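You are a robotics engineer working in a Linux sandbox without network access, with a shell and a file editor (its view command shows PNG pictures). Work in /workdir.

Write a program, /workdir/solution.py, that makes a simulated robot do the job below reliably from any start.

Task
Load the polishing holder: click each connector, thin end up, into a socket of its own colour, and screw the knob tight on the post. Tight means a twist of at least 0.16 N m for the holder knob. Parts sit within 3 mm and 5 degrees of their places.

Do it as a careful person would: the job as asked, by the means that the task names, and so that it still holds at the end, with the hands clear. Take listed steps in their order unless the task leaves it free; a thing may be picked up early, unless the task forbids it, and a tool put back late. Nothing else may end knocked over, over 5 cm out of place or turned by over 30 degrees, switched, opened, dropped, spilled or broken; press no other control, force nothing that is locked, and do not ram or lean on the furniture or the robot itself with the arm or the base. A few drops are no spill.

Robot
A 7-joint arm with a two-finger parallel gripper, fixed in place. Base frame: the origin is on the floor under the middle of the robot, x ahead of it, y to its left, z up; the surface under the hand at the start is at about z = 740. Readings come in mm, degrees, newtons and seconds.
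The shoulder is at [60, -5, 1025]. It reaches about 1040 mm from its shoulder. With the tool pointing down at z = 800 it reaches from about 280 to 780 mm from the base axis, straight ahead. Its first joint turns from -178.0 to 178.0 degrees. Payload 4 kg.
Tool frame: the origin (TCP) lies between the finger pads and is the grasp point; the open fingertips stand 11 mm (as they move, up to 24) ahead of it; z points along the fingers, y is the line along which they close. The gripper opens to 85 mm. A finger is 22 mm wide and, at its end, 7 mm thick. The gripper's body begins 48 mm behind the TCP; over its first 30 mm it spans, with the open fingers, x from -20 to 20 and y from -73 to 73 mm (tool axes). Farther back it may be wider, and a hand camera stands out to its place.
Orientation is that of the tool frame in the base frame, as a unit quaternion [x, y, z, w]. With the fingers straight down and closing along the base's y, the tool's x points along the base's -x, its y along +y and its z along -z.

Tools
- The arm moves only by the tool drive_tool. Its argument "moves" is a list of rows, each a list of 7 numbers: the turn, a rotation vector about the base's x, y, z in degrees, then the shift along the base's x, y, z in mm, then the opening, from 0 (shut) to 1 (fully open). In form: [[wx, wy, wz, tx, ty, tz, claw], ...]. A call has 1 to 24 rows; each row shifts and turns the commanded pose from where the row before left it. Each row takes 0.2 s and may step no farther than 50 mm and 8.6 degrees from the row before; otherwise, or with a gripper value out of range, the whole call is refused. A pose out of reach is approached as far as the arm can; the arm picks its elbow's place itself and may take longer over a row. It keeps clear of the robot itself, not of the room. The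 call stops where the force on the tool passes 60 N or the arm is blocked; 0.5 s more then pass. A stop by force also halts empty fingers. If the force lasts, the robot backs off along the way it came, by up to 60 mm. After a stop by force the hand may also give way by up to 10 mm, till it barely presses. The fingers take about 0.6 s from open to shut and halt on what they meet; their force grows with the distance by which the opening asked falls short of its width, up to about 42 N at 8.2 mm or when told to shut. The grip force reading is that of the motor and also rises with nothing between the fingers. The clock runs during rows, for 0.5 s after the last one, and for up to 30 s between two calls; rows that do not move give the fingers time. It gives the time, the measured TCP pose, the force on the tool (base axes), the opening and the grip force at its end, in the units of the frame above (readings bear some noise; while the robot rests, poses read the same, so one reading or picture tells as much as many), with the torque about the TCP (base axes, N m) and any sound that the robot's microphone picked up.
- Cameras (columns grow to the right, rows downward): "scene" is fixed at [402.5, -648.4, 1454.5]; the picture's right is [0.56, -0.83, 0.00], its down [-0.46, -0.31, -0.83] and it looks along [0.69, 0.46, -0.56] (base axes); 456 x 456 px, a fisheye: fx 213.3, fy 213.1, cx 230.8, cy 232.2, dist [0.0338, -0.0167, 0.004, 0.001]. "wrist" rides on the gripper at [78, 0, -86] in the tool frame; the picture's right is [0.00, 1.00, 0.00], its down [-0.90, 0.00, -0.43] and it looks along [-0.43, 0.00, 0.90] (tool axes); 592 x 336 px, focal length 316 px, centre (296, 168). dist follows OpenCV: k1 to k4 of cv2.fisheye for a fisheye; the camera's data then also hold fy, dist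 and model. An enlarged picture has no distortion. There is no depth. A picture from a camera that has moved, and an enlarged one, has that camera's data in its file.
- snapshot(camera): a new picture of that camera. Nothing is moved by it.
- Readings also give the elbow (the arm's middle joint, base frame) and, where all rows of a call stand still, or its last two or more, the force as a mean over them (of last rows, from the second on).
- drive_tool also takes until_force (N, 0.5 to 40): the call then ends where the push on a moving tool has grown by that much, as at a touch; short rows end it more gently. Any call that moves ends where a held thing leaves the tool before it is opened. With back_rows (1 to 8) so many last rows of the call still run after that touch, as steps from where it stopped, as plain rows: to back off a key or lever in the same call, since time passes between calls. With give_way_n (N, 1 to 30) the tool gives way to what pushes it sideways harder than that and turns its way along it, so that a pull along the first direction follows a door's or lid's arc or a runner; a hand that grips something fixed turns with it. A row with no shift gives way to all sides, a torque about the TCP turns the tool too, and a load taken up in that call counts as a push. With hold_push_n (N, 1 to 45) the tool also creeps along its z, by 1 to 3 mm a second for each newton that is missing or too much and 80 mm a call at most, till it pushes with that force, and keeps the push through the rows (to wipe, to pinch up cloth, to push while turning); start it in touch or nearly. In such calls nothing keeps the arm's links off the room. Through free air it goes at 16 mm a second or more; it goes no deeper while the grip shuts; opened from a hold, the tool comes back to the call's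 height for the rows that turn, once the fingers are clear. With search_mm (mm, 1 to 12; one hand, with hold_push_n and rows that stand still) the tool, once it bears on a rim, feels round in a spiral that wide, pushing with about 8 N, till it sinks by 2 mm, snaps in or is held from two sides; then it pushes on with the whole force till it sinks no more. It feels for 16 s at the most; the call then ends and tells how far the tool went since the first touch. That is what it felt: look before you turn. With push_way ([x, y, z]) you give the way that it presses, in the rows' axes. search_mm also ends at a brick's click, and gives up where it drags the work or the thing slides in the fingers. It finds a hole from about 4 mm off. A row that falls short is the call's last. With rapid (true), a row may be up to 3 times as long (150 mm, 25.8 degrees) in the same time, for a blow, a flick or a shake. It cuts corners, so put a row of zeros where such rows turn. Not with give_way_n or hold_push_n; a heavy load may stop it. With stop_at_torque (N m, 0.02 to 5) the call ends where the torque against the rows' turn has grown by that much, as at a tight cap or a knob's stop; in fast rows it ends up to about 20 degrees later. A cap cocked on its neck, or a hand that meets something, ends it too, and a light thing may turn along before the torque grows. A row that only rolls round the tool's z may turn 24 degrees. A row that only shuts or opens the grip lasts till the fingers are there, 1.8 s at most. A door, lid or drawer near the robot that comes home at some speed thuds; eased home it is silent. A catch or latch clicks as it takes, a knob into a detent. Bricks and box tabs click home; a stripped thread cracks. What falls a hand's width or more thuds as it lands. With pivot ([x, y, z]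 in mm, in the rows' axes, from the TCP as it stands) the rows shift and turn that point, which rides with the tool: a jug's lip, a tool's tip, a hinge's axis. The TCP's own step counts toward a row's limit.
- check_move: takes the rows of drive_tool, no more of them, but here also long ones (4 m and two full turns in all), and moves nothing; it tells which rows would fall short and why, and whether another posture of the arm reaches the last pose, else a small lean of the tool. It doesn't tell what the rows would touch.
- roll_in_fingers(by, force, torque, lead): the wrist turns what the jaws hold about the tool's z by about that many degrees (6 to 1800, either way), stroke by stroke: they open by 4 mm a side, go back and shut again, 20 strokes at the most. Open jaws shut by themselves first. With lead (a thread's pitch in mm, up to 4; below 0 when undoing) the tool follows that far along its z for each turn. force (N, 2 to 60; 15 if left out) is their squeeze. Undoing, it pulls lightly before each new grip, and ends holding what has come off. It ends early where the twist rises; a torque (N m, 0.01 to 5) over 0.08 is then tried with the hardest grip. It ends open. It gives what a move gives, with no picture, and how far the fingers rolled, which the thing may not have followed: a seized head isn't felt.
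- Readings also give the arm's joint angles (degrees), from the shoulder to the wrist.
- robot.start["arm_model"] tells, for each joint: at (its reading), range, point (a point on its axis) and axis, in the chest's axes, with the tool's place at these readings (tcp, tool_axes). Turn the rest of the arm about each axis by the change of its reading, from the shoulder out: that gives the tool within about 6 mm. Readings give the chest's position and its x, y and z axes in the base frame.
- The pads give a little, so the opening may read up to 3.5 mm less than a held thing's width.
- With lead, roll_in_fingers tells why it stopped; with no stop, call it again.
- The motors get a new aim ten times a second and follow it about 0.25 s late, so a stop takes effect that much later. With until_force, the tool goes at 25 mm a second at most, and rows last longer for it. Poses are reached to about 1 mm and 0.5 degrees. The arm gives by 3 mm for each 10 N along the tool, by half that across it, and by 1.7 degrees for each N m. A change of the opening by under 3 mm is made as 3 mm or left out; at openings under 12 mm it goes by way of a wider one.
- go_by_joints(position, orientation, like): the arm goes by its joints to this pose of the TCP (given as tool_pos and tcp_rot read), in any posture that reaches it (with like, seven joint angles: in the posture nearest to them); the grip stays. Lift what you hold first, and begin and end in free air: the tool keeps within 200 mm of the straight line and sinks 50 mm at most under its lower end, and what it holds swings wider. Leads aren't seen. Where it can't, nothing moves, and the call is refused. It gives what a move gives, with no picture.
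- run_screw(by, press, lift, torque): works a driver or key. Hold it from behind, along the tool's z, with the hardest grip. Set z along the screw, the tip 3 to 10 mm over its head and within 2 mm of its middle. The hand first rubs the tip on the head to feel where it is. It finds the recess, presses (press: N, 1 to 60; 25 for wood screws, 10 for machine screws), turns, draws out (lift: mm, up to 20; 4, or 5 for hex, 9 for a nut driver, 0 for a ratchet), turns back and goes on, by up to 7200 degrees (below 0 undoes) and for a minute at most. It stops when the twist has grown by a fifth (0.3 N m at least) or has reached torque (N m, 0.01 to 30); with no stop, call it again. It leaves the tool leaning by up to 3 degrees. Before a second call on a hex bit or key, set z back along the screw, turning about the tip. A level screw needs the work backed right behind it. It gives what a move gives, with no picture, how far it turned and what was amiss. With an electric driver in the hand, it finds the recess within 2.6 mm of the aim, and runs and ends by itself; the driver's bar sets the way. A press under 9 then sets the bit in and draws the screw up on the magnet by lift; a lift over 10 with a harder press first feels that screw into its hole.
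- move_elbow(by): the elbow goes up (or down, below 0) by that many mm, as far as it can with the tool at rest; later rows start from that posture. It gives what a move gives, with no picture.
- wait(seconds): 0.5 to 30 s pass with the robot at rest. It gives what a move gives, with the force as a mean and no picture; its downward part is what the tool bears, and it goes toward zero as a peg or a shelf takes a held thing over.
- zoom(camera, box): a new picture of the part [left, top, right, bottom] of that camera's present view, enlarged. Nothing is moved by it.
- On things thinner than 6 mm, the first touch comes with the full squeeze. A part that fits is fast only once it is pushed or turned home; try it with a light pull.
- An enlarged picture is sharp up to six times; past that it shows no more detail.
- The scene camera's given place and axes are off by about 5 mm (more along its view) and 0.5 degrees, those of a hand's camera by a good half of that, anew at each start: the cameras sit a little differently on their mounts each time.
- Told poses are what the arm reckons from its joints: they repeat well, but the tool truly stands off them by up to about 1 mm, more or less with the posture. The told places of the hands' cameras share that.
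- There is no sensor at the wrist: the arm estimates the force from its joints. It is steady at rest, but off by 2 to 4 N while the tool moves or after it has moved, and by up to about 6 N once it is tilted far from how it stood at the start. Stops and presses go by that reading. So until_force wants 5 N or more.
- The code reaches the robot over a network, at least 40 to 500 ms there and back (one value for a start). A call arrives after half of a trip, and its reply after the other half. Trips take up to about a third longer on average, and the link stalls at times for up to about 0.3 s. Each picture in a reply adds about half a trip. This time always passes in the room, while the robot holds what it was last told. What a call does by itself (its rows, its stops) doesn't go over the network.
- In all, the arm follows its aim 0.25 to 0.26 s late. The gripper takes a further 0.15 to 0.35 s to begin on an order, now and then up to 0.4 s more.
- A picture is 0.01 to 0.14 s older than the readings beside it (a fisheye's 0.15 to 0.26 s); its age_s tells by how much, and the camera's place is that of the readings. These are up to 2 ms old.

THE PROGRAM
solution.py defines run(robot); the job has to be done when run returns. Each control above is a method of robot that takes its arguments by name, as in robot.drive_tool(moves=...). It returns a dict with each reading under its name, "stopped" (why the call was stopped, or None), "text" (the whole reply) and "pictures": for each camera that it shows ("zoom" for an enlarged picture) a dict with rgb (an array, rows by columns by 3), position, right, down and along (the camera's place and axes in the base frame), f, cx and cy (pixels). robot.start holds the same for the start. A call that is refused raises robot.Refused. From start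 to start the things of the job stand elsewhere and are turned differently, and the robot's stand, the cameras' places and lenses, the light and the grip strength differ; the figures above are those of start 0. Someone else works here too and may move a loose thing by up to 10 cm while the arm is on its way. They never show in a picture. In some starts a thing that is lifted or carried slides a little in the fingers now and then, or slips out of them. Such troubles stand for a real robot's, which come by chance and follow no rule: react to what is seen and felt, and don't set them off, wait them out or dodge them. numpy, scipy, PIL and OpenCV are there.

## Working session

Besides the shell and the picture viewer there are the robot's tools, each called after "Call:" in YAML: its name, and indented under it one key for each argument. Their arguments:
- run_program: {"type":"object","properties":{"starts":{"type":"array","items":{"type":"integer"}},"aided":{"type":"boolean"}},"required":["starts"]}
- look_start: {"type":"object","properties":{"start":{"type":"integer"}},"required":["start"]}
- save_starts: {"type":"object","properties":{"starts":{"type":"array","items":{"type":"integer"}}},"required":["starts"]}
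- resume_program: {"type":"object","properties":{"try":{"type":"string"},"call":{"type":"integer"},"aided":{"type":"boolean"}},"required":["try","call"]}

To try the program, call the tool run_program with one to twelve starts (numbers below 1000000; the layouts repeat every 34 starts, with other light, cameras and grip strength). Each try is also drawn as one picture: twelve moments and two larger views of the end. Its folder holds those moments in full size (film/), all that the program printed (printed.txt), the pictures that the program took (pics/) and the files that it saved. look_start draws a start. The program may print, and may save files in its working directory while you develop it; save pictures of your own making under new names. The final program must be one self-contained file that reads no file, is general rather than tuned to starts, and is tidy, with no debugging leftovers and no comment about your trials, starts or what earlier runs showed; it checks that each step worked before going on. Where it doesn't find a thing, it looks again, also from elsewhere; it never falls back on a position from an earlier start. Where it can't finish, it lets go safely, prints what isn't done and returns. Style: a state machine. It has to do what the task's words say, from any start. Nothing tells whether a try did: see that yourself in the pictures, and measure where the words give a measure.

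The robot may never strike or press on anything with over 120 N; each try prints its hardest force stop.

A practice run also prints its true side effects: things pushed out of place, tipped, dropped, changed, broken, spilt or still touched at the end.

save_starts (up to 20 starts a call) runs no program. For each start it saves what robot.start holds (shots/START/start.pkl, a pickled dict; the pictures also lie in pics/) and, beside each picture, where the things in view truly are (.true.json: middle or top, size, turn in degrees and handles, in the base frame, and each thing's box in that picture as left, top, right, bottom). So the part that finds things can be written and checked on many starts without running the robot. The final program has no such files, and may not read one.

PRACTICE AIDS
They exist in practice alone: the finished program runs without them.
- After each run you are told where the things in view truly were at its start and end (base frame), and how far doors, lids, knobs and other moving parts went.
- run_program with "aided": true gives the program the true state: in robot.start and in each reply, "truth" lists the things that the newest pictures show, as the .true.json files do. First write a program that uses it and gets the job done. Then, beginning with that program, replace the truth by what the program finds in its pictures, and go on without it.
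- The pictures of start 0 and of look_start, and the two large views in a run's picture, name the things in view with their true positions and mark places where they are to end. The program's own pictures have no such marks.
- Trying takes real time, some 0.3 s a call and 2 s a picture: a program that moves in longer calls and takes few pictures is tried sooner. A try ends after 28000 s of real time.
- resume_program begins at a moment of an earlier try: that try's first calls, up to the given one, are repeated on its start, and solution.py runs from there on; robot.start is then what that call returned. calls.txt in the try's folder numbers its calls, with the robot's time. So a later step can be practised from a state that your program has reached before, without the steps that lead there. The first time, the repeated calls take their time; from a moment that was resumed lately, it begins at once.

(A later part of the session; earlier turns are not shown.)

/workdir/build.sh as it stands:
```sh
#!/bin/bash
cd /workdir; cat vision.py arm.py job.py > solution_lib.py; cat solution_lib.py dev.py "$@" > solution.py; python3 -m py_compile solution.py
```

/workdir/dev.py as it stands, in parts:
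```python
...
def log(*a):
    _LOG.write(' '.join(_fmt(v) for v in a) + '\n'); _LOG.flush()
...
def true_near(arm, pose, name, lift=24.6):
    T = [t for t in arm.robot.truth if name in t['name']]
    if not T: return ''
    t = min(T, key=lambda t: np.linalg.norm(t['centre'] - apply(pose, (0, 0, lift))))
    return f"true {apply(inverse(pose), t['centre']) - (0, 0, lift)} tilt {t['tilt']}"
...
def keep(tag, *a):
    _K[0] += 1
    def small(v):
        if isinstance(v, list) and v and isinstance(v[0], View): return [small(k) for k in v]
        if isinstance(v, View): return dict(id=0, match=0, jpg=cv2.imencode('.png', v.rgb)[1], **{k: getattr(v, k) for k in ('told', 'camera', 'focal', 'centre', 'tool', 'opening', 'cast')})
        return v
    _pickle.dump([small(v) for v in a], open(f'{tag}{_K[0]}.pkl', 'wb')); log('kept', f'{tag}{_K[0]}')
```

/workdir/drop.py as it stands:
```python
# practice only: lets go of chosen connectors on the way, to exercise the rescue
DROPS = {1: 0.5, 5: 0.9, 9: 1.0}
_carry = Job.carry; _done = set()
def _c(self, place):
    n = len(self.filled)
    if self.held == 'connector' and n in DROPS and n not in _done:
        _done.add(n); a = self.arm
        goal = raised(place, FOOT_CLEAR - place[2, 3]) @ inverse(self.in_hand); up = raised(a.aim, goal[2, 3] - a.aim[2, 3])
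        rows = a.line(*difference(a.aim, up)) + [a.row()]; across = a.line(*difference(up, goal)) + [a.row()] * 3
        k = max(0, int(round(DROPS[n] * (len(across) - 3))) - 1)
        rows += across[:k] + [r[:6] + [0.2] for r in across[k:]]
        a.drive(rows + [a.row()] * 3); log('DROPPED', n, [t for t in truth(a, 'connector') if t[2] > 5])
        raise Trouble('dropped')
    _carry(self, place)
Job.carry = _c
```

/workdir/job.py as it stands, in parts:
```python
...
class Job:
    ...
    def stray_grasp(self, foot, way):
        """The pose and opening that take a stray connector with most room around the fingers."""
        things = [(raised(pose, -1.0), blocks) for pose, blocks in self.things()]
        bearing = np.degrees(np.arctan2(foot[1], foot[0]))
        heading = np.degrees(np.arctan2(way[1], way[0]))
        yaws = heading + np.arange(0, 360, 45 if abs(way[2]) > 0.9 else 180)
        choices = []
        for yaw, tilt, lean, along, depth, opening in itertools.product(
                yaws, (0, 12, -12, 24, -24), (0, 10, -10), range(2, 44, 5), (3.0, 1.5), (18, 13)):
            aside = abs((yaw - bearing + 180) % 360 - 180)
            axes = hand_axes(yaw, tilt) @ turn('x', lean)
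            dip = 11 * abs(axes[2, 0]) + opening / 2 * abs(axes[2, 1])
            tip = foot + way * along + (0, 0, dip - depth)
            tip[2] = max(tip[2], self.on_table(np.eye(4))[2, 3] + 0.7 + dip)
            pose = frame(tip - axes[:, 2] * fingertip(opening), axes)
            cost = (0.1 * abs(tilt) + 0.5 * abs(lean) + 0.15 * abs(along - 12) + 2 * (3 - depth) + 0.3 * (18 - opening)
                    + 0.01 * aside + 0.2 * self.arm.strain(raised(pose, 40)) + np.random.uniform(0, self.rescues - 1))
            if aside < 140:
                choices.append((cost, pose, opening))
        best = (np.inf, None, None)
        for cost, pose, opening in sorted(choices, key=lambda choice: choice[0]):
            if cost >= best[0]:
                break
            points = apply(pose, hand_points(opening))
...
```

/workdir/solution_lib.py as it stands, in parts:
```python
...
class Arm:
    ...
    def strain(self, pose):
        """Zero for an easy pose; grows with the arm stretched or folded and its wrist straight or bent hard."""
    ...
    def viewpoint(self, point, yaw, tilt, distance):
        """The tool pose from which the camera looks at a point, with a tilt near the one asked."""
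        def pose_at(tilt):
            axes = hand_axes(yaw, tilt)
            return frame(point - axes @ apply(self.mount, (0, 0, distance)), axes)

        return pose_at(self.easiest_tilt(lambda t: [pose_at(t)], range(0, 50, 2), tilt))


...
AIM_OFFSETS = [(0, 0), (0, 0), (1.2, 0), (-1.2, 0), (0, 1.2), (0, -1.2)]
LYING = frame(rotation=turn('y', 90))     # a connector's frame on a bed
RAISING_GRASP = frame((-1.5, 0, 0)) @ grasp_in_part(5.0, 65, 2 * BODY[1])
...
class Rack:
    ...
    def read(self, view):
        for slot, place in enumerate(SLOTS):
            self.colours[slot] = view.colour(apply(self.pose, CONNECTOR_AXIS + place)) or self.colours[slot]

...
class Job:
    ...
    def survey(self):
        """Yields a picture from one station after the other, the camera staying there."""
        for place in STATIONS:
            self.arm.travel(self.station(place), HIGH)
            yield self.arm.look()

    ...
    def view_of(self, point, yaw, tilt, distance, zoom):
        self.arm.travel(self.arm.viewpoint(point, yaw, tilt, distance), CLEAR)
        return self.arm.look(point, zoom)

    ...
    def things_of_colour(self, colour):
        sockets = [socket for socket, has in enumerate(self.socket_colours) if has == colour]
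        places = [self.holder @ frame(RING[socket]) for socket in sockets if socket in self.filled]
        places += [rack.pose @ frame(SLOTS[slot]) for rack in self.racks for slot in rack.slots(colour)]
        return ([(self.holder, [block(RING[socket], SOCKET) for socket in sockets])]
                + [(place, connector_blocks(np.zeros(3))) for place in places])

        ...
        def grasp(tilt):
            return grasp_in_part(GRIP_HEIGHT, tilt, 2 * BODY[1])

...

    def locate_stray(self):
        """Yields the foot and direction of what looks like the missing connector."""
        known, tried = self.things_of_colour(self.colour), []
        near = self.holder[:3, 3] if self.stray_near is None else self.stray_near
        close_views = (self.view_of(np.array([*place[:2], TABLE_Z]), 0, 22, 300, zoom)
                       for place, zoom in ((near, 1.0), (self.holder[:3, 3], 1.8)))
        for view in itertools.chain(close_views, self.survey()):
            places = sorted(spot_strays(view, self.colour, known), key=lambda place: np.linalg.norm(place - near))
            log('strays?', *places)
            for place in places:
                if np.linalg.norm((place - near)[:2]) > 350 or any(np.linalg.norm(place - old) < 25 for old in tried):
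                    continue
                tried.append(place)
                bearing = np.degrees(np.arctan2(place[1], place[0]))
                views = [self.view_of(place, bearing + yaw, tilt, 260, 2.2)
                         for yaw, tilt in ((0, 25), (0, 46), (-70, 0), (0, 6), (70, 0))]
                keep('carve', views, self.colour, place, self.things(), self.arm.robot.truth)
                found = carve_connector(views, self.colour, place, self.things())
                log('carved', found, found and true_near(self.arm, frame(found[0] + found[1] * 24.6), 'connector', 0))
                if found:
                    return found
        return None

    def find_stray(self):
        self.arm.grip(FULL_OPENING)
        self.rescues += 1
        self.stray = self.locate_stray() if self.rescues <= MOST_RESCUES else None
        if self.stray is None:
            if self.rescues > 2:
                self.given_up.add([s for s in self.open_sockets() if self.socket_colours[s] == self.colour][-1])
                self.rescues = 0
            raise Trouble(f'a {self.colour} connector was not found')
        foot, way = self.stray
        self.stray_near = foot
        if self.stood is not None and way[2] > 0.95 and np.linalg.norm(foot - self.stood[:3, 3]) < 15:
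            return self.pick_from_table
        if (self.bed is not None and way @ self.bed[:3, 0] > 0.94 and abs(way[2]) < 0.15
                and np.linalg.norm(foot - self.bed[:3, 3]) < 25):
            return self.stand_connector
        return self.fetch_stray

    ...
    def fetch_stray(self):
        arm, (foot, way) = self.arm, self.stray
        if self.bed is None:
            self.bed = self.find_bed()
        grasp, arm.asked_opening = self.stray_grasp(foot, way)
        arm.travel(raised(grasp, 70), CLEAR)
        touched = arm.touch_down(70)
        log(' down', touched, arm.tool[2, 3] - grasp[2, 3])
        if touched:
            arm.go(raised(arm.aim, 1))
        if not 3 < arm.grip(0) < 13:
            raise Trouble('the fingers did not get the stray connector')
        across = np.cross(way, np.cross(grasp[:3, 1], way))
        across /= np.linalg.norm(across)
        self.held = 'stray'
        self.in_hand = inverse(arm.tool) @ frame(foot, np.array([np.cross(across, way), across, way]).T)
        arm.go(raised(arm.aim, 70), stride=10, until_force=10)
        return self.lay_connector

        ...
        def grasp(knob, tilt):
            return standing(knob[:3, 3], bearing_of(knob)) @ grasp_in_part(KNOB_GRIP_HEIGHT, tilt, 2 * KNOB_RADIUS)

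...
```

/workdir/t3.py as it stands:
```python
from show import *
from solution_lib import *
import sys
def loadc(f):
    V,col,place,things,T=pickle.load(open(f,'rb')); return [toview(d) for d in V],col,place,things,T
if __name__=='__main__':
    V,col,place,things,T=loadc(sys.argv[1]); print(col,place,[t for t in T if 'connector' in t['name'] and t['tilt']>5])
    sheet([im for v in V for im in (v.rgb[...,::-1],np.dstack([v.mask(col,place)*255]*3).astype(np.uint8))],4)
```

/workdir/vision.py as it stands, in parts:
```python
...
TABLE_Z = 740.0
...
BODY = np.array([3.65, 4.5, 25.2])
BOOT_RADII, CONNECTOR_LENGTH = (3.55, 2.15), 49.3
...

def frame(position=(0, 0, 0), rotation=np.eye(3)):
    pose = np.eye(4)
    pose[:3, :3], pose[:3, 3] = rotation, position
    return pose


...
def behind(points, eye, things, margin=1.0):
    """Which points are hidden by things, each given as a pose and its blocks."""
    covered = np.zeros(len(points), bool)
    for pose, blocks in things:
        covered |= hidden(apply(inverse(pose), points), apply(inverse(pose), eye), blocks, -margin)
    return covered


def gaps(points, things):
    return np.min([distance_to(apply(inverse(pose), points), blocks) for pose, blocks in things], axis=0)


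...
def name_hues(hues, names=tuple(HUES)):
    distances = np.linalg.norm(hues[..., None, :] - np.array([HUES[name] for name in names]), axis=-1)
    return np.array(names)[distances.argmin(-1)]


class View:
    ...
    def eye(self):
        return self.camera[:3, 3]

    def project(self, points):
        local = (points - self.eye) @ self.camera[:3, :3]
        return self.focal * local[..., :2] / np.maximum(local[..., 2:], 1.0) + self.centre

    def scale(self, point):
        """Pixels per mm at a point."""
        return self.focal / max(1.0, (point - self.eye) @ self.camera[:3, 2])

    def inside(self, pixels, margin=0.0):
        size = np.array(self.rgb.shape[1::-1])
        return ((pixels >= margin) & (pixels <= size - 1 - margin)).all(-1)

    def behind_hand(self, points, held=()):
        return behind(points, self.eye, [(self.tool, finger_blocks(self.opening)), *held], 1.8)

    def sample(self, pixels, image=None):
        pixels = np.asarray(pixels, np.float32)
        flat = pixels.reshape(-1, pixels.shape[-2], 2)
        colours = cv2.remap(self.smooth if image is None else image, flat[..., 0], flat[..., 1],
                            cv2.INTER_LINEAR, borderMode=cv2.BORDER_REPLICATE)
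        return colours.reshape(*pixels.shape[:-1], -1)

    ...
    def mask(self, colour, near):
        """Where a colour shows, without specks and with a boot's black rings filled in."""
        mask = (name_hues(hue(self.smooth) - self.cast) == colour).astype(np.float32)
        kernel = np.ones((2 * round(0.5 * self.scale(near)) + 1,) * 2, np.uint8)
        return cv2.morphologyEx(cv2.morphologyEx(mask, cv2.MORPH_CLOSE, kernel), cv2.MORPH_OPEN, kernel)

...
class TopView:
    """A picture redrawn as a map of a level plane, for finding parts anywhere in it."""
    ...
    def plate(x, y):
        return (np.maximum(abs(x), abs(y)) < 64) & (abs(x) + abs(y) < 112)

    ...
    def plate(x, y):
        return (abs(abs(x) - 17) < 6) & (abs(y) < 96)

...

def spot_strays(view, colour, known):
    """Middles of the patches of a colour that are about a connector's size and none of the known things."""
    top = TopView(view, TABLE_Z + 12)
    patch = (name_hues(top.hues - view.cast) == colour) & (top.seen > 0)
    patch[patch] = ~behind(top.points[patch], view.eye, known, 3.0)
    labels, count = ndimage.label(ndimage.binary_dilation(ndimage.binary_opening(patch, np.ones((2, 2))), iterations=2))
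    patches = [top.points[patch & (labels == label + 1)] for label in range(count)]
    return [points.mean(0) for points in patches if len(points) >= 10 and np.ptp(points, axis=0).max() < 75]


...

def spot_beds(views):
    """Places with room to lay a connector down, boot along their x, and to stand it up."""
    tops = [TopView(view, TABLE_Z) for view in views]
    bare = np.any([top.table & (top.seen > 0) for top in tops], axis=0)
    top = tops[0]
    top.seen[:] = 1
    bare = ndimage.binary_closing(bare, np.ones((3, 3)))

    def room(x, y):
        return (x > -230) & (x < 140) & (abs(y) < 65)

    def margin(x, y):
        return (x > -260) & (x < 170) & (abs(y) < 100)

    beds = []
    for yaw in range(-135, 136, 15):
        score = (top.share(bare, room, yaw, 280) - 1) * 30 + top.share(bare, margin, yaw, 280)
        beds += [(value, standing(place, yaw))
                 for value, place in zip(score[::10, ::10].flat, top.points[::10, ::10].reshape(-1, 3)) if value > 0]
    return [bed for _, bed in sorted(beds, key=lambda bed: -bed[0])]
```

View /workdir/v/m.png

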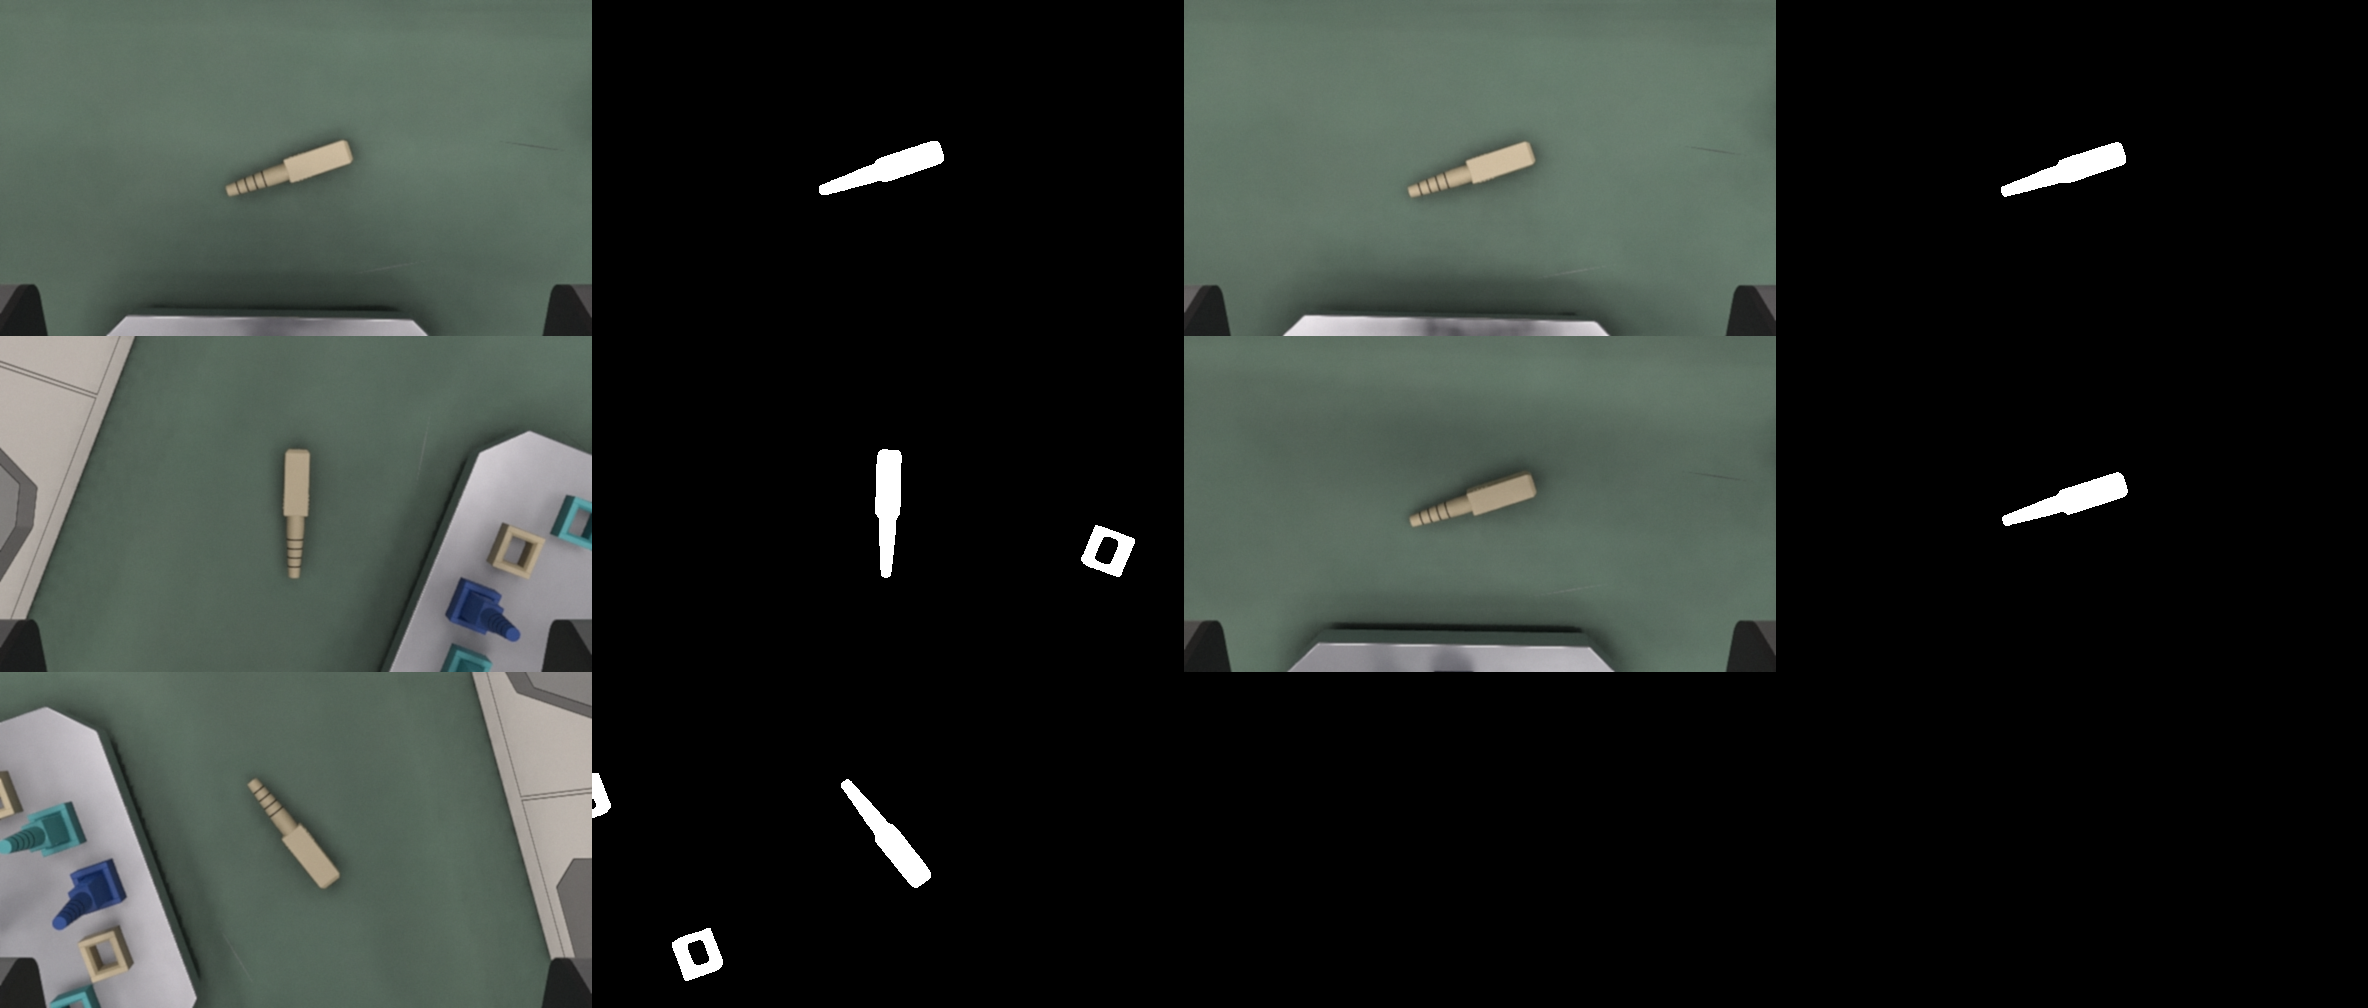

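```bash
cd /workdir && python3 - <<'E'
s=open('vision.py').read()
a=s.index('def spot_strays'); b=s.index('def spot_beds')
s=s[:a]+'''def spot_strays(view, colour, same_colour, things):
    """Patches of a colour and of about a connector's size that lie on the table or on the things, and are none of them."""
    top = TopView(view, TABLE_Z + 12)
    names, seen = name_hues(top.hues - view.cast), top.seen > 0
    patch = (names == colour) & seen
    patch[patch] = ~behind(top.points[patch], view.eye, same_colour, 3.0)
    labels, count = ndimage.label(ndimage.binary_dilation(ndimage.binary_opening(patch, np.ones((2, 2))), iterations=2))
    places = []
    for label in range(1, count + 1):
        points = top.points[patch & (labels == label)]
        if len(points) >= 10 and np.ptp(points, axis=0).max() < 75:
            around = ndimage.binary_dilation(labels == label, iterations=5) & (labels != label) & seen
            if np.mean((names[around] == 'table') | behind(top.points[around], view.eye, things, 3.0)) > 0.6:
                places.append(points.mean(0))
    return places


def carve_connector(views, masks, near, things):
    """Middle and axis of the space that has the connector's colour in all views."""
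    cell = 1.25
    grid = np.moveaxis(np.mgrid[-50:50:cell, -50:50:cell, 0.5:80:cell], 0, -1) + (*near[:2], TABLE_Z)
    shows = np.array([view.sample(view.project(grid), mask)[..., 0] > 0.5 for view, mask in zip(views, masks)])
    solid = shows.sum(0) >= 3
    points, shows = grid[solid], shows[:, solid]
    seen = np.array([view.inside(view.project(points)) & ~view.behind_hand(points, things) for view in views])
    solid[solid] = ((shows & seen).sum(0) >= 2) & ((seen & ~shows).sum(0) <= seen.sum(0) // 5) & (gaps(points, things) > 0.5)
    if solid.sum() * cell ** 3 < 300:
        return None
    labels, _ = ndimage.label(ndimage.binary_dilation(solid, iterations=2))
    points = grid[solid & (labels == np.bincount(labels[solid]).argmax())]
    return points.mean(0), np.linalg.svd(points - points.mean(0), full_matrices=False)[2][0]


def connector_silhouette(foot, way, eye):
    """Points on the rim of a connector, taken as round, as seen from eye."""
    side = unit(np.cross(way, eye - foot))
    over = np.cross(side, way) * np.sign(way @ (eye - foot))
    heights = np.r_[np.linspace(3, BODY[2] - 2, 6), np.linspace(BODY[2] + 4, CONNECTOR_LENGTH - 1.5, 6)]
    radii = np.where(heights < BODY[2], BODY[1], np.interp(heights, (BODY[2], CONNECTOR_LENGTH), BOOT_RADII))
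    flanks = [foot + height * way + sign * radius * side for height, radius in zip(heights, radii) for sign in (-1, 1)]
    ends = [foot + BODY[0] * over, foot + CONNECTOR_LENGTH * way - BOOT_RADII[1] * over]
    return np.array(flanks + 3 * ends)


def fit_stray(views, colour, near, things):
    """Foot and direction of a connector that lies or stands anyhow, from its outline in several views."""
    masks = [view.mask(colour, near) for view in views]
    carved = carve_connector(views, masks, near, things)
    if carved is None:
        return None
    rims = [((ndimage.distance_transform_edt(mask == 0) - ndimage.distance_transform_edt(mask)) / view.scale(near))
            .astype(np.float32) for view, mask in zip(views, masks)]

    def rim_errors(x):
        return np.array([view.sample(view.project(connector_silhouette(x[:3], unit(x[3:]), view.eye)), rim)[:, 0]
                         for view, rim in zip(views, rims)])

    def visible(x):
        outlines = [connector_silhouette(x[:3], unit(x[3:]), view.eye) for view in views]
        return np.array([view.inside(view.project(points), 2) & ~view.behind_hand(points, things)
                         for view, points in zip(views, outlines)])

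    def residuals(x, seen):
        sunk = TABLE_Z + np.array([BODY[0], BOOT_RADII[1]]) * np.hypot(*unit(x[3:])[:2]) - (x[2] + np.array([0, x[5]]))
        return np.r_[rim_errors(x)[seen], 5 * np.maximum(sunk, 0), np.linalg.norm(x[3:]) - CONNECTOR_LENGTH]

    results = []
    for way, body in itertools.product((carved[1], -carved[1]), (12, 20, 28)):
        x = np.r_[carved[0] - body * way, CONNECTOR_LENGTH * way]
        for loss in ('soft_l1', 'cauchy', 'cauchy'):
            x = least_squares(residuals, x, args=(visible(x),), loss=loss, f_scale=0.7, max_nfev=20,
                              jac=lambda x, seen: slopes(residuals, x, seen)).x
        good = abs(rim_errors(x)[visible(x)]) < 1.0
        results.append((good.sum(), good.mean(), x))
    _, share, x = max(results, key=lambda result: result[0] * result[1])
    log('stray fit', [float(r[0]) for r in results], round(share, 2))
    return (x[:3], unit(x[3:])) if share > 0.55 else None


'''+s[b:]
s=s.replace('''def frame(position''','''def unit(vector):
    return vector / np.linalg.norm(vector)


def slopes(function, x, *arguments, step=0.3):
    """A function's derivatives, taken over steps wider than a pixel's grain."""
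    return np.array([function(x + d, *arguments) - function(x - d, *arguments) for d in step * np.eye(len(x))]).T / (2 * step)


def frame(position''',1)
open('vision.py','w').write(s)
s=open('job.py').read()
a=s.index('    def locate_stray'); b=s.index('    def find_stray')
s=s[:a]+'''    def locate_stray(self):
        """The foot and direction of the missing connector, looked for first where it was last."""
        same_colour, things, tried = self.things_of_colour(self.colour), self.things(), []
        near = self.holder[:3, 3] if self.stray_near is None else self.stray_near
        close_views = (self.view_of(np.array([*place[:2], TABLE_Z]), 0, 22, 300, zoom)
                       for place, zoom in ((near, 1.0), (self.holder[:3, 3], 1.8)))
        for view in itertools.chain(close_views, self.survey()):
            places = spot_strays(view, self.colour, same_colour, things)
            log('strays?', *places)
            for place in sorted(places, key=lambda place: np.linalg.norm(place - near)):
                if any(np.linalg.norm(place - old) < 25 for old in tried):
                    continue
                tried.append(place)
                bearing = np.degrees(np.arctan2(place[1], place[0]))
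                views = [self.view_of(place, bearing + yaw, tilt, 260, 2.2) for yaw, tilt in STRAY_VIEWS
                         if self.arm.strain(self.arm.viewpoint(place, bearing + yaw, tilt, 260)) < 30]
                keep('carve', views, self.colour, place, things, self.arm.robot.truth)
                found = len(views) >= 3 and fit_stray(views, self.colour, place, things)
                log('carved', len(views), found, found and true_near(self.arm, frame(found[0] + found[1] * 24.6), 'connector', 0))
                if found:
                    return found
        return None

'''+s[b:]
s=s.replace("LYING = frame","STRAY_VIEWS = [(0, 25), (-70, 0), (-55, 50), (0, 54), (55, 50), (70, 0)]     # yaw and tilt of the hand\nLYING = frame")
s=s.replace("""        across = np.cross(way, np.cross(grasp[:3, 1], way))
        across /= np.linalg.norm(across)
""","""        across = unit(np.cross(way, np.cross(grasp[:3, 1], way)))
""")
open('job.py','w').write(s)
s=open('arm.py').read()
s=s.replace("range(0, 50, 2), tilt))","range(0, 56, 2), tilt))")
open('arm.py','w').write(s)
E
./build.sh drop.py
cat > t4.py <<'E'
from t3 import *
import solution_lib as S,time
np.set_printoptions(precision=2,suppress=True,linewidth=200)
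S.log=print
for f in sys.argv[1:]:
    V,col,place,things,T=loadc(f); t=time.time()
    r=fit_stray(V,col,place,things)
    if r:
        m=r[0]+24.6*r[1]; tt=min([t for t in T if 'connector' in t['name']],key=lambda t:np.linalg.norm(t['centre']-m))
        print(f,col,r,tt['centre']-m,tt['tilt'],round(time.time()-t,1))
    else: print(f,None)
E
python3 t4.py runs/016_start5/carve*
```

```text
stray fit [80.0, 77.0, 78.0, 150.0, 146.0, 150.0] 1.0
runs/016_start5/carve1.pkl beige (array([775.3 ,  52.32, 748.35]), array([-0.4 ,  0.91, -0.12])) [-0.44  0.34 -1.41] 90 2.0
stray fit [86.0, 86.0, 86.0, 148.0, 148.0, 110.0] 0.99
runs/016_start5/carve2.pkl beige (array([775.44,  52.24, 749.07]), array([-0.4 ,  0.91, -0.13])) [-0.58  0.45 -1.91] 90 2.6
stray fit [77.0, 77.0, 76.0, 150.0, 149.0, 149.0] 1.0
runs/016_start5/carve3.pkl beige (array([775.45,  52.01, 747.25]), array([-0.4 ,  0.91, -0.08])) [-0.62  0.53 -1.26] 90 2.1
stray fit [84.0, 85.0, 86.0, 102.0, 106.0, 147.0] 0.98
runs/016_start5/carve4.pkl beige (array([776.94,  52.64, 750.24]), array([-0.36,  0.92, -0.16])) [-1.14  0.74 -2.22] 90 2.6
```

```bash
cd /workdir && python3 - <<'E'
s=open('job.py').read()
s=s.replace("range(2, 44, 5), (3.0, 1.5), (18, 13))","range(2, 44, 5), (7.0, 3.5, 1.5), (18, 13))")
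s=s.replace("+ 2 * (3 - depth) +","+ 8 / depth +")
open('job.py','w').write(s)
E
./build.sh drop.py; cat > lg.sh <<'E'
#!/bin/bash
# lg.sh run start : log without the routine lines
for d in /workdir/runs/$(printf %03d $1)_start${2:-*}; do echo "== $d"; grep -v '^ hover\|^ push True\|^ holder.*m0.[89]\|^ holder.*m1\|^pick [bt]\|^rack\|^check\|^cast\|^holder?\|^mount\|^BlTe\|^knob\|^kept\|^inspect set()' $d/log.txt | cut -c1-${3:-190}; done
E
chmod +x lg.sh
```

```text
(no output)
```

Call:
run_program:
  starts: [1,10]
  aided: true

```text
start 1: the program ran to its end; ended at 1602 s after 784 calls; force stops 0; side effects: none; picture: runs/017_start1/film.png
truly, at the start (base frame, mm): polishing holder middle [639.0, 122.0, 772.0], turned -83.0 degrees; blue connector middle [667.0, 311.0, 772.0], turned -84.0 degrees; beige connector middle [577.0, -79.0, 772.0], turned -78.0 degrees; blue connector middle [591.0, -141.0, 772.0], turned -78.0 degrees; teal connector middle [671.0, 279.0, 772.0], turned -84.0 degrees; blue connector middle [604.0, -204.0, 772.0], turned -78.0 degrees; teal connector middle [584.0, -110.0, 772.0], turned -78.0 degrees; blue connector middle [664.0, 343.0, 772.0], turned -84.0 degrees; beige connector middle [597.0, -173.0, 772.0], turned -78.0 degrees; teal connector middle [570.0, -48.0, 772.0], turned -78.0 degrees; holder knob middle [707.0, -32.0, 754.0], turned -31.0 degrees; connector rack middle [663.0, 358.0, 748.0], turned -84.0 degrees
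truly, at the end (base frame, mm): polishing holder middle [639.0, 122.0, 772.0], turned -83.0 degrees; blue connector middle [686.0, 127.0, 783.0], turned -84.0 degrees; beige connector middle [595.0, 141.0, 783.0], turned -84.0 degrees; teal connector middle [667.0, 83.0, 783.0], turned -84.0 degrees; blue connector middle [644.0, 74.0, 783.0], turned -83.0 degrees; beige connector middle [658.0, 166.0, 783.0], turned -84.0 degrees; teal connector middle [677.0, 150.0, 783.0], turned -84.0 degrees; blue connector middle [633.0, 169.0, 783.0], turned -83.0 degrees; beige connector middle [683.0, 103.0, 783.0], turned -83.0 degrees; teal connector middle [610.0, 160.0, 783.0], turned -83.0 degrees; blue connector middle [622.0, 165.0, 762.0], turned -147.0 degrees; beige connector middle [620.0, 78.0, 783.0], turned -83.0 degrees; teal connector middle [600.0, 93.0, 783.0], turned -83.0 degrees; holder knob middle [639.0, 122.0, 808.0], turned 41.0 degrees; leaflet middle [856.0, 181.0, 873.0], turned -90.0 degrees; connector rack middle [660.0, 357.0, 748.0], turned -85.0 degrees

start 10: the program ran to its end; ended at 1471 s after 690 calls; force stops 0; side effects: none; picture: runs/017_start10/film.png
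truly, at the start (base frame, mm): polishing holder middle [570.0, 5.0, 772.0], turned -84.0 degrees; blue connector middle [503.0, 149.0, 772.0], turned -67.0 degrees; beige connector middle [587.0, -170.0, 772.0], turned -125.0 degrees; blue connector middle [550.0, -222.0, 772.0], turned -125.0 degrees; teal connector middle [515.0, 120.0, 772.0], turned -67.0 degrees; blue connector middle [513.0, -274.0, 772.0], turned -125.0 degrees; teal connector middle [569.0, -196.0, 772.0], turned -125.0 degrees; beige connector middle [532.0, -248.0, 772.0], turned -125.0 degrees; teal connector middle [606.0, -144.0, 772.0], turned -125.0 degrees; holder knob middle [711.0, -199.0, 754.0], turned 155.0 degrees; connector rack middle [560.0, -209.0, 748.0], turned -125.0 degrees; rubber strip middle [520.0, -515.0, 744.0], turned -88.0 degrees; brass ring bar middle [575.0, -520.0, 744.0], turned -94.0 degrees
truly, at the end (base frame, mm): polishing holder middle [570.0, 6.0, 772.0], turned -84.0 degrees; blue connector middle [575.0, -42.0, 783.0], turned -83.0 degrees; beige connector middle [590.0, 50.0, 783.0], turned -84.0 degrees; teal connector middle [532.0, -23.0, 783.0], turned -84.0 degrees; blue connector middle [566.0, 54.0, 783.0], turned -84.0 degrees; beige connector middle [527.0, 26.0, 783.0], turned 96.0 degrees; teal connector middle [542.0, 45.0, 783.0], turned -84.0 degrees; blue connector middle [618.0, 11.0, 783.0], turned -84.0 degrees; beige connector middle [551.0, -38.0, 783.0], turned -84.0 degrees; teal connector middle [609.0, 34.0, 783.0], turned -84.0 degrees; blue connector middle [523.0, 1.0, 783.0], turned -84.0 degrees; beige connector middle [614.0, -14.0, 783.0], turned -84.0 degrees; teal connector middle [599.0, -33.0, 783.0],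 turned -84.0 degrees; holder knob middle [570.0, 6.0, 808.0], turned -130.0 degrees; connector rack middle [482.0, 193.0, 748.0], turned -66.0 degrees; connector rack middle [558.0, -208.0, 748.0], turned -125.0 degrees
```

```bash
cd /workdir && ./lg.sh 17
```

```text
== /workdir/runs/017_start1
DROPPED 1 [([667.0, 136.0, 766.0], -56.0, 104)]
TROUBLE carry_connector dropped 97.4 [673, 149, 858] [3, 48, -20, 72, 21, 52, -21] 0.0
strays? [670.76 134.72 752.  ]
stray fit [31, 42, 52, 90, 91, 89] 0.78
carved 6 (array([688.25, 142.87, 773.78]), array([-0.89, -0.32, -0.32])) true [0.67 0.95 0.2 ] tilt 104
bed (430.0 20.0 740.0 y-105.0)
grasp 15.705347380279818 (658.3 136.6 787.2 y-160.4) [ 0.06 -0.16 -0.98] (18, np.float64(1.3178613395708254))
 down None -0.06091274737241292
 laid True 18.649876071191777 -0.09925055701035035 7.2
strays? [424.25   0.77 752.  ]
stray fit [172, 172, 172, 93, 107, 81] 0.96
carved 6 (array([429.48,  21.73, 744.33]), array([-0.27, -0.96,  0.01])) true [-0.74 -0.08 -0.58] tilt 90
 raising 7.2 [0.19 0.06 0.09] [-53, 50, -45, 123, 26, 19, -111]
 standing [-0.51  0.61 -0.21] [32, 70, -2, 80, 36, 90, -163]
strays? [429.76  22.35 752.  ]
stray fit [151, 152, 152, 93, 83, 83] 0.84
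carved 6 (array([430.43,  21.64, 739.68]), array([0.  , 0.01, 1.  ])) true [-0.54  1.14  0.72] tilt 0
pick standing (430.5 21.8 740.2 y-15.9) [#36 (430.9 22.1 740.2 y-15.7) m0.95 n105]
DROPPED 5 [([622.0, 166.0, 762.0], -114.0, 90)]
TROUBLE carry_connector dropped 430.5 [628, 168, 860] [-5, 49, -43, 81, 43, 56, -41] 0.0
strays?
strays? [621.69 154.06 752.  ] [620.83 186.83 752.  ]
stray fit [38, 33, 42, 57, 36, 49] 0.68
carved 6 (array([623.45, 171.45, 732.05]), array([ 0.06, -0.09,  0.99])) true [-2.83 -3.27  5.48] tilt 90
bed (430.0 20.0 740.0 y-105.0)
grasp 6.956996271867401 (625.8 167.7 794.4 y-147.5) [ 0.  0. -1.] (18, np.float64(4.487174419603347))
 down None -0.07936181746310922
TROUBLE fetch_stray the fingers did not get the stray connector 532.2 [625, 167, 794] [-10, 71, -69, 71, 65, 77, -21] 0.0
strays?
strays? [621.69 154.06 752.  ] [620.91 187.27 752.  ]
stray fit [20, 31, 89, 85, 77, 51] 0.71
carved 6 (array([624.27, 141.45, 760.76]), array([-0.05,  1.  ,  0.05])) true [-1.05  0.01  0.11] tilt 90
grasp 13.444642232854772 (621.7 193.1 787.6 y92.9) [ 0.02 -0.41 -0.91] (18, np.float64(2.7252436811599625))
 down None 0.056402166715656676
TROUBLE fetch_stray the fingers did not get the stray connector 618.7 [622, 193, 787] [13, 68, -45, 57, 60, 87, -143] 0.0
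strays?
strays? [620.19 155.35 752.  ] [620.91 187.27 752.  ]
stray fit [50, 36, 35, 52, 48, 51] 0.64
carved 6 (array([624.2 , 169.66, 785.22]), array([-0.  ,  0.03, -1.  ])) true [-2.17 -4.37  1.37] tilt 90
grasp 2.7550351830515005 (624.2 169.9 795.3 y-177.6) [ 0.  0. -1.] (18, np.float64(5.478923424567851))
 down None -0.38556041091726456
TROUBLE fetch_stray the fingers did not get the stray connector 692.3 [623, 169, 795] [-10, 70, -67, 71, 63, 76, -51] 0.0
strays?
strays? [620.1  155.52 752.  ] [620.83 186.83 752.  ]
stray fit [41, 44, 21, 59, 33, 49] 0.54
carved 6 None None
stray fit [43, 83, 78, 80, 80, 41] 0.71
carved 6 (array([623.15, 140.27, 761.16]), array([-0.02,  1.  ,  0.03])) true [-0.7   1.14  0.09] tilt 90
grasp 13.287400410968845 (622.2 192.0 787.4 y91.1) [ 0.01 -0.41 -0.91] (18, np.float64(1.937869968601836))
 down None -0.19511795779794738
TROUBLE fetch_stray the fingers did not get the stray connector 802.5 [622, 192, 787] [13, 68, -44, 56, 59, 87, -144] 0.0
strays?
strays? [619.9  154.21 752.  ]
stray fit [33, 22, 25, 56, 47, 46] 0.41
carved 6 None None
strays? [ 628. -363.  752.]
stray fit [48, 62, 60, 47, 49, 56] 0.34
carved 6 None None
strays?
strays?
strays? [625.17 149.17 752.  ]
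strays? [625.5 154.2 752. ]
strays? [618.   157.48 752.  ] [ 630.   -364.21  752.  ]
TROUBLE find_stray a blue connector was not found 914.9 [728, 69, 1109] [-17, 47, -72, 51, 59, 83, -32] 85.1
DROPPED 9 [([539.0, 105.0, 744.0], -52.0, 90), ([622.0, 165.0, 762.0], -128.0, 90)]
TROUBLE carry_connector dropped 1069.1 [590, 140, 858] [-18, 54, -63, 91, 60, 62, -53] 0.0
strays? [538.14 103.95 752.  ]
stray fit [170, 170, 170, 86, 90, 96] 0.94
carved 6 (array([519.52,  89.75, 743.83]), array([0.79, 0.62, 0.  ])) true [0.13 0.07 0.12] tilt 90
grasp 1.426006733338828 (529.0 97.2 764.9 y-141.9) [ 0.  0. -1.] (18, np.float64(27.51918379106519))
 down None -0.04982224260368184
 laid False -0.23216512954420776 0.24297065013945485 8.7
strays? [425.7  -0.7 752. ]
stray fit [174, 174, 174, 90, 91, 90] 0.97
carved 6 (array([430.35,  19.16, 745.26]), array([-0.25, -0.97, -0.04])) true [-0.11  0.61 -0.17] tilt 90
 raising 8.7 [0.22 0.39 0.1 ] [-56, 53, -50, 122, 36, 23, -119]
 standing [0.33 0.54 0.23] [33, 69, -2, 81, 38, 89, -163]
strays? [429.86  18.29 752.  ]
stray fit [157, 157, 160, 94, 105, 107] 0.89
carved 6 (array([431.3 ,  18.18, 739.86]), array([0., 0., 1.])) true [-0.3   0.81  0.54] tilt 0
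pick standing (431.3 18.2 740.2 y-104.7) [#153 (431.4 18.2 740.2 y-104.5) m0.99 n109]
 held knob 163 [-1.11 -0.03  0.    0.    0.   -1.73] 0.7246376811594203 true [-0.57  0.42  0.16] tilt 1
 set [ 0.94  0.39 -3.24]
 stroke 2149 stopped in row 15: the torque grew by the amount asked; the commanded pose is now the measured one
 tighten [0.24 0.28 0.31 0.35 0.39 0.35 0.31 0.34 0.33 0.27 0.36 0.46] 0.35750000000000004 [([639.0, 122.0, 772.0], -83.0, 0), ([639.0, 122.0, 808.0], 41.0, 0)]
END 11 True 1601.5
== /workdir/runs/017_start10
DROPPED 1 []
TROUBLE carry_connector dropped 96.4 [606, 34, 859] [3, 36, 0, 92, 0, 41, 3] 0.0
strays? [591.57 -77.57 752.  ]
stray fit [103, 99, 78, 128, 128, 128] 0.71
carved 6 (array([592.72, -73.35, 738.97]), array([0.01, 0.  , 1.  ])) true [-0.9  -0.7   1.44] tilt 0
bed (570.0 320.0 740.0 y-60.0)
grasp 1.8259538134387947 (592.8 -73.3 768.0 y104.6) [ 0.  0. -1.] (18, np.float64(1.9972084129418732))
 down None 0.27541281643402726
 laid False -25.0 -1.9066626218121883 7.7
strays? [587.96 293.89 752.  ]
stray fit [167, 167, 167, 99, 99, 98] 0.93
carved 6 (array([574.43, 315.59, 745.06]), array([ 0.52, -0.85, -0.02])) true [-0.28 -1.62 -0.53] tilt 90
 raising 7.0 [0.01 0.71 0.2 ] [-3, 72, -54, 63, 28, 64, -94]
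 standing [-0.08 -0.09 -0.57] [54, 84, -11, 40, 64, 99, -134]
strays? [574.77 317.23 752.  ]
stray fit [145, 147, 149, 104, 76, 104] 0.83
carved 6 (array([575.19, 316.93, 739.21]), array([ 0.01, -0.01,  1.  ])) true [-0.51 -0.67  1.19] tilt 0
pick standing (575.5 316.7 740.4 y31.5) [#36 (575.5 316.7 740.4 y31.5) m0.94 n134]
DROPPED 5 [([559.0, -4.0, 762.0], 91.0, 90)]
TROUBLE carry_connector dropped 428.5 [561, 52, 858] [-33, 55, -72, 100, 65, 63, -53] 0.0
strays? [559.09 -12.55 752.  ]
stray fit [53, 56, 40, 82, 83, 84] 0.79
carved 6 (array([562.02,  21.11, 762.78]), array([-0.05, -1.  , -0.04])) true [-1.87 -0.56  0.11] tilt 90
bed (570.0 320.0 740.0 y-60.0)
grasp 23.93191289792017 (560.3 -15.9 784.1 y-92.7) [ 0.01  0.21 -0.98] (13, np.float64(-0.8157370909201731))
 down stopped in row 11: the force on the tool changed by as much as was asked; the commanded pose now lies on the row's line, as far along as the tool got 2.6436510192515925
TROUBLE fetch_stray the fingers did not get the stray connector 538.6 [560, -15, 788] [-45, 81, -88, 92, 72, 79, 42] 0.0
strays?
strays? [553.8    7.59 752.  ]
stray fit [70, 63, 60, 68, 73, 76] 0.7
carved 6 (array([545.46,  19.52, 760.64]), array([ 0.68, -0.73,  0.02])) true [-1.24 -1.54  0.79] tilt 90
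grasp 19.631417365580436 (546.8 18.1 783.2 y133.0) [ 0.14 -0.15 -0.98] (13, np.float64(-0.3706397076615531))
 down None 1.0610877435560724
 laid False 10.68444830410882 -0.5741810217035663 7.0
strays? [586.76 291.71 752.  ]
stray fit [132, 131, 132, 101, 101, 100] 0.73
carved 6 (array([571.02, 319.72, 743.63]), array([ 0.48, -0.88,  0.02])) true [-0.88 -1.16 -0.05] tilt 90
 raising 7.0 [0.08 0.07 0.77] [-6, 75, -64, 65, 40, 65, -103]
 standing [-0.48  0.14 -1.3 ] [53, 87, -19, 33, 71, 105, -133]
strays?
strays?
strays? [571.05 324.63 752.  ]
stray fit [131, 131, 130, 87, 86, 85] 0.73
carved 6 (array([570.8 , 320.94, 739.25]), array([ 0.01, -0.01,  1.  ])) true [-0.07 -0.8   1.16] tilt 0
pick standing (571.0 320.8 740.6 y28.8) [#75 (571.5 320.8 740.6 y26.7) m0.95 n104]
DROPPED 9 [([523.0, 48.0, 767.0], 96.0, 108)]
TROUBLE carry_connector dropped 878.8 [524, 25, 858] [-39, 52, -72, 107, 64, 59, -52] 0.0
strays? [522.86  53.2  752.  ]
stray fit [125, 131, 103, 85, 42, 69] 0.74
carved 6 (array([527.12,  25.38, 775.22]), array([-0.11,  0.94, -0.32])) true [-1.32 -0.5  -0.28] tilt 108
bed (570.0 320.0 740.0 y-60.0)
grasp 5.901478596136299 (528.1 17.5 794.0 y96.9) [-0.05  0.4  -0.91] (18, np.float64(1.9292490897614627))
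 down None -0.02800365513064662
 laid True 25.0 -6.042167230592327 7.0
strays? [582.43 302.87 752.  ]
stray fit [165, 164, 163, 102, 102, 88] 0.92
carved 6 (array([570.55, 320.68, 747.23]), array([ 0.54, -0.84, -0.06])) true [-0.88 -1.06 -1.7 ] tilt 90
 raising 7.0 [ 0.11 -0.47  0.31] [-5, 77, -65, 63, 41, 68, -100]
 standing [-0.28 -0.38 -0.55] [52, 84, -22, 43, 75, 102, -137]
strays? [569.5  321.12 752.  ]
stray fit [126, 123, 120, 84, 82, 78] 0.7
carved 6 (array([569.91, 321.65, 740.01]), array([ 0.01, -0.02,  1.  ])) true [-0.25 -1.26  0.4 ] tilt 0
pick standing (570.2 321.3 740.5 y32.9) [#101 (570.8 321.4 740.5 y32.2) m0.93 n102]
 held knob 114 [-0.03 -0.82  0.    0.    0.   15.33] 0.6056338028169014 true [-0.6  -0.81  0.24] tilt 1
 set [-0.55  0.97 -3.52]
 stroke 2162 stopped in row 16: the torque grew by the amount asked; the commanded pose is now the measured one
 tighten [0.28 0.52] 0.5575 [([570.0, 6.0, 772.0], -84.0, 0), ([570.0, 6.0, 808.0], -130.0, 0)]
END 12 True 1471.3
```

```bash
cd /workdir
python3 t3.py runs/017_start1/carve5.pkl | cut -c1-300
```

```text
blue [620.90909091 187.27272727 752.        ] [{'name': 'blue connector', 'centre': [622.0, 166.0, 762.0], 'size': [9.0, 7.0, 49.0], 'yaw': -114.0, 'tilt': 90, 'foot_top_z': [758.0, 767.0]}]
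```

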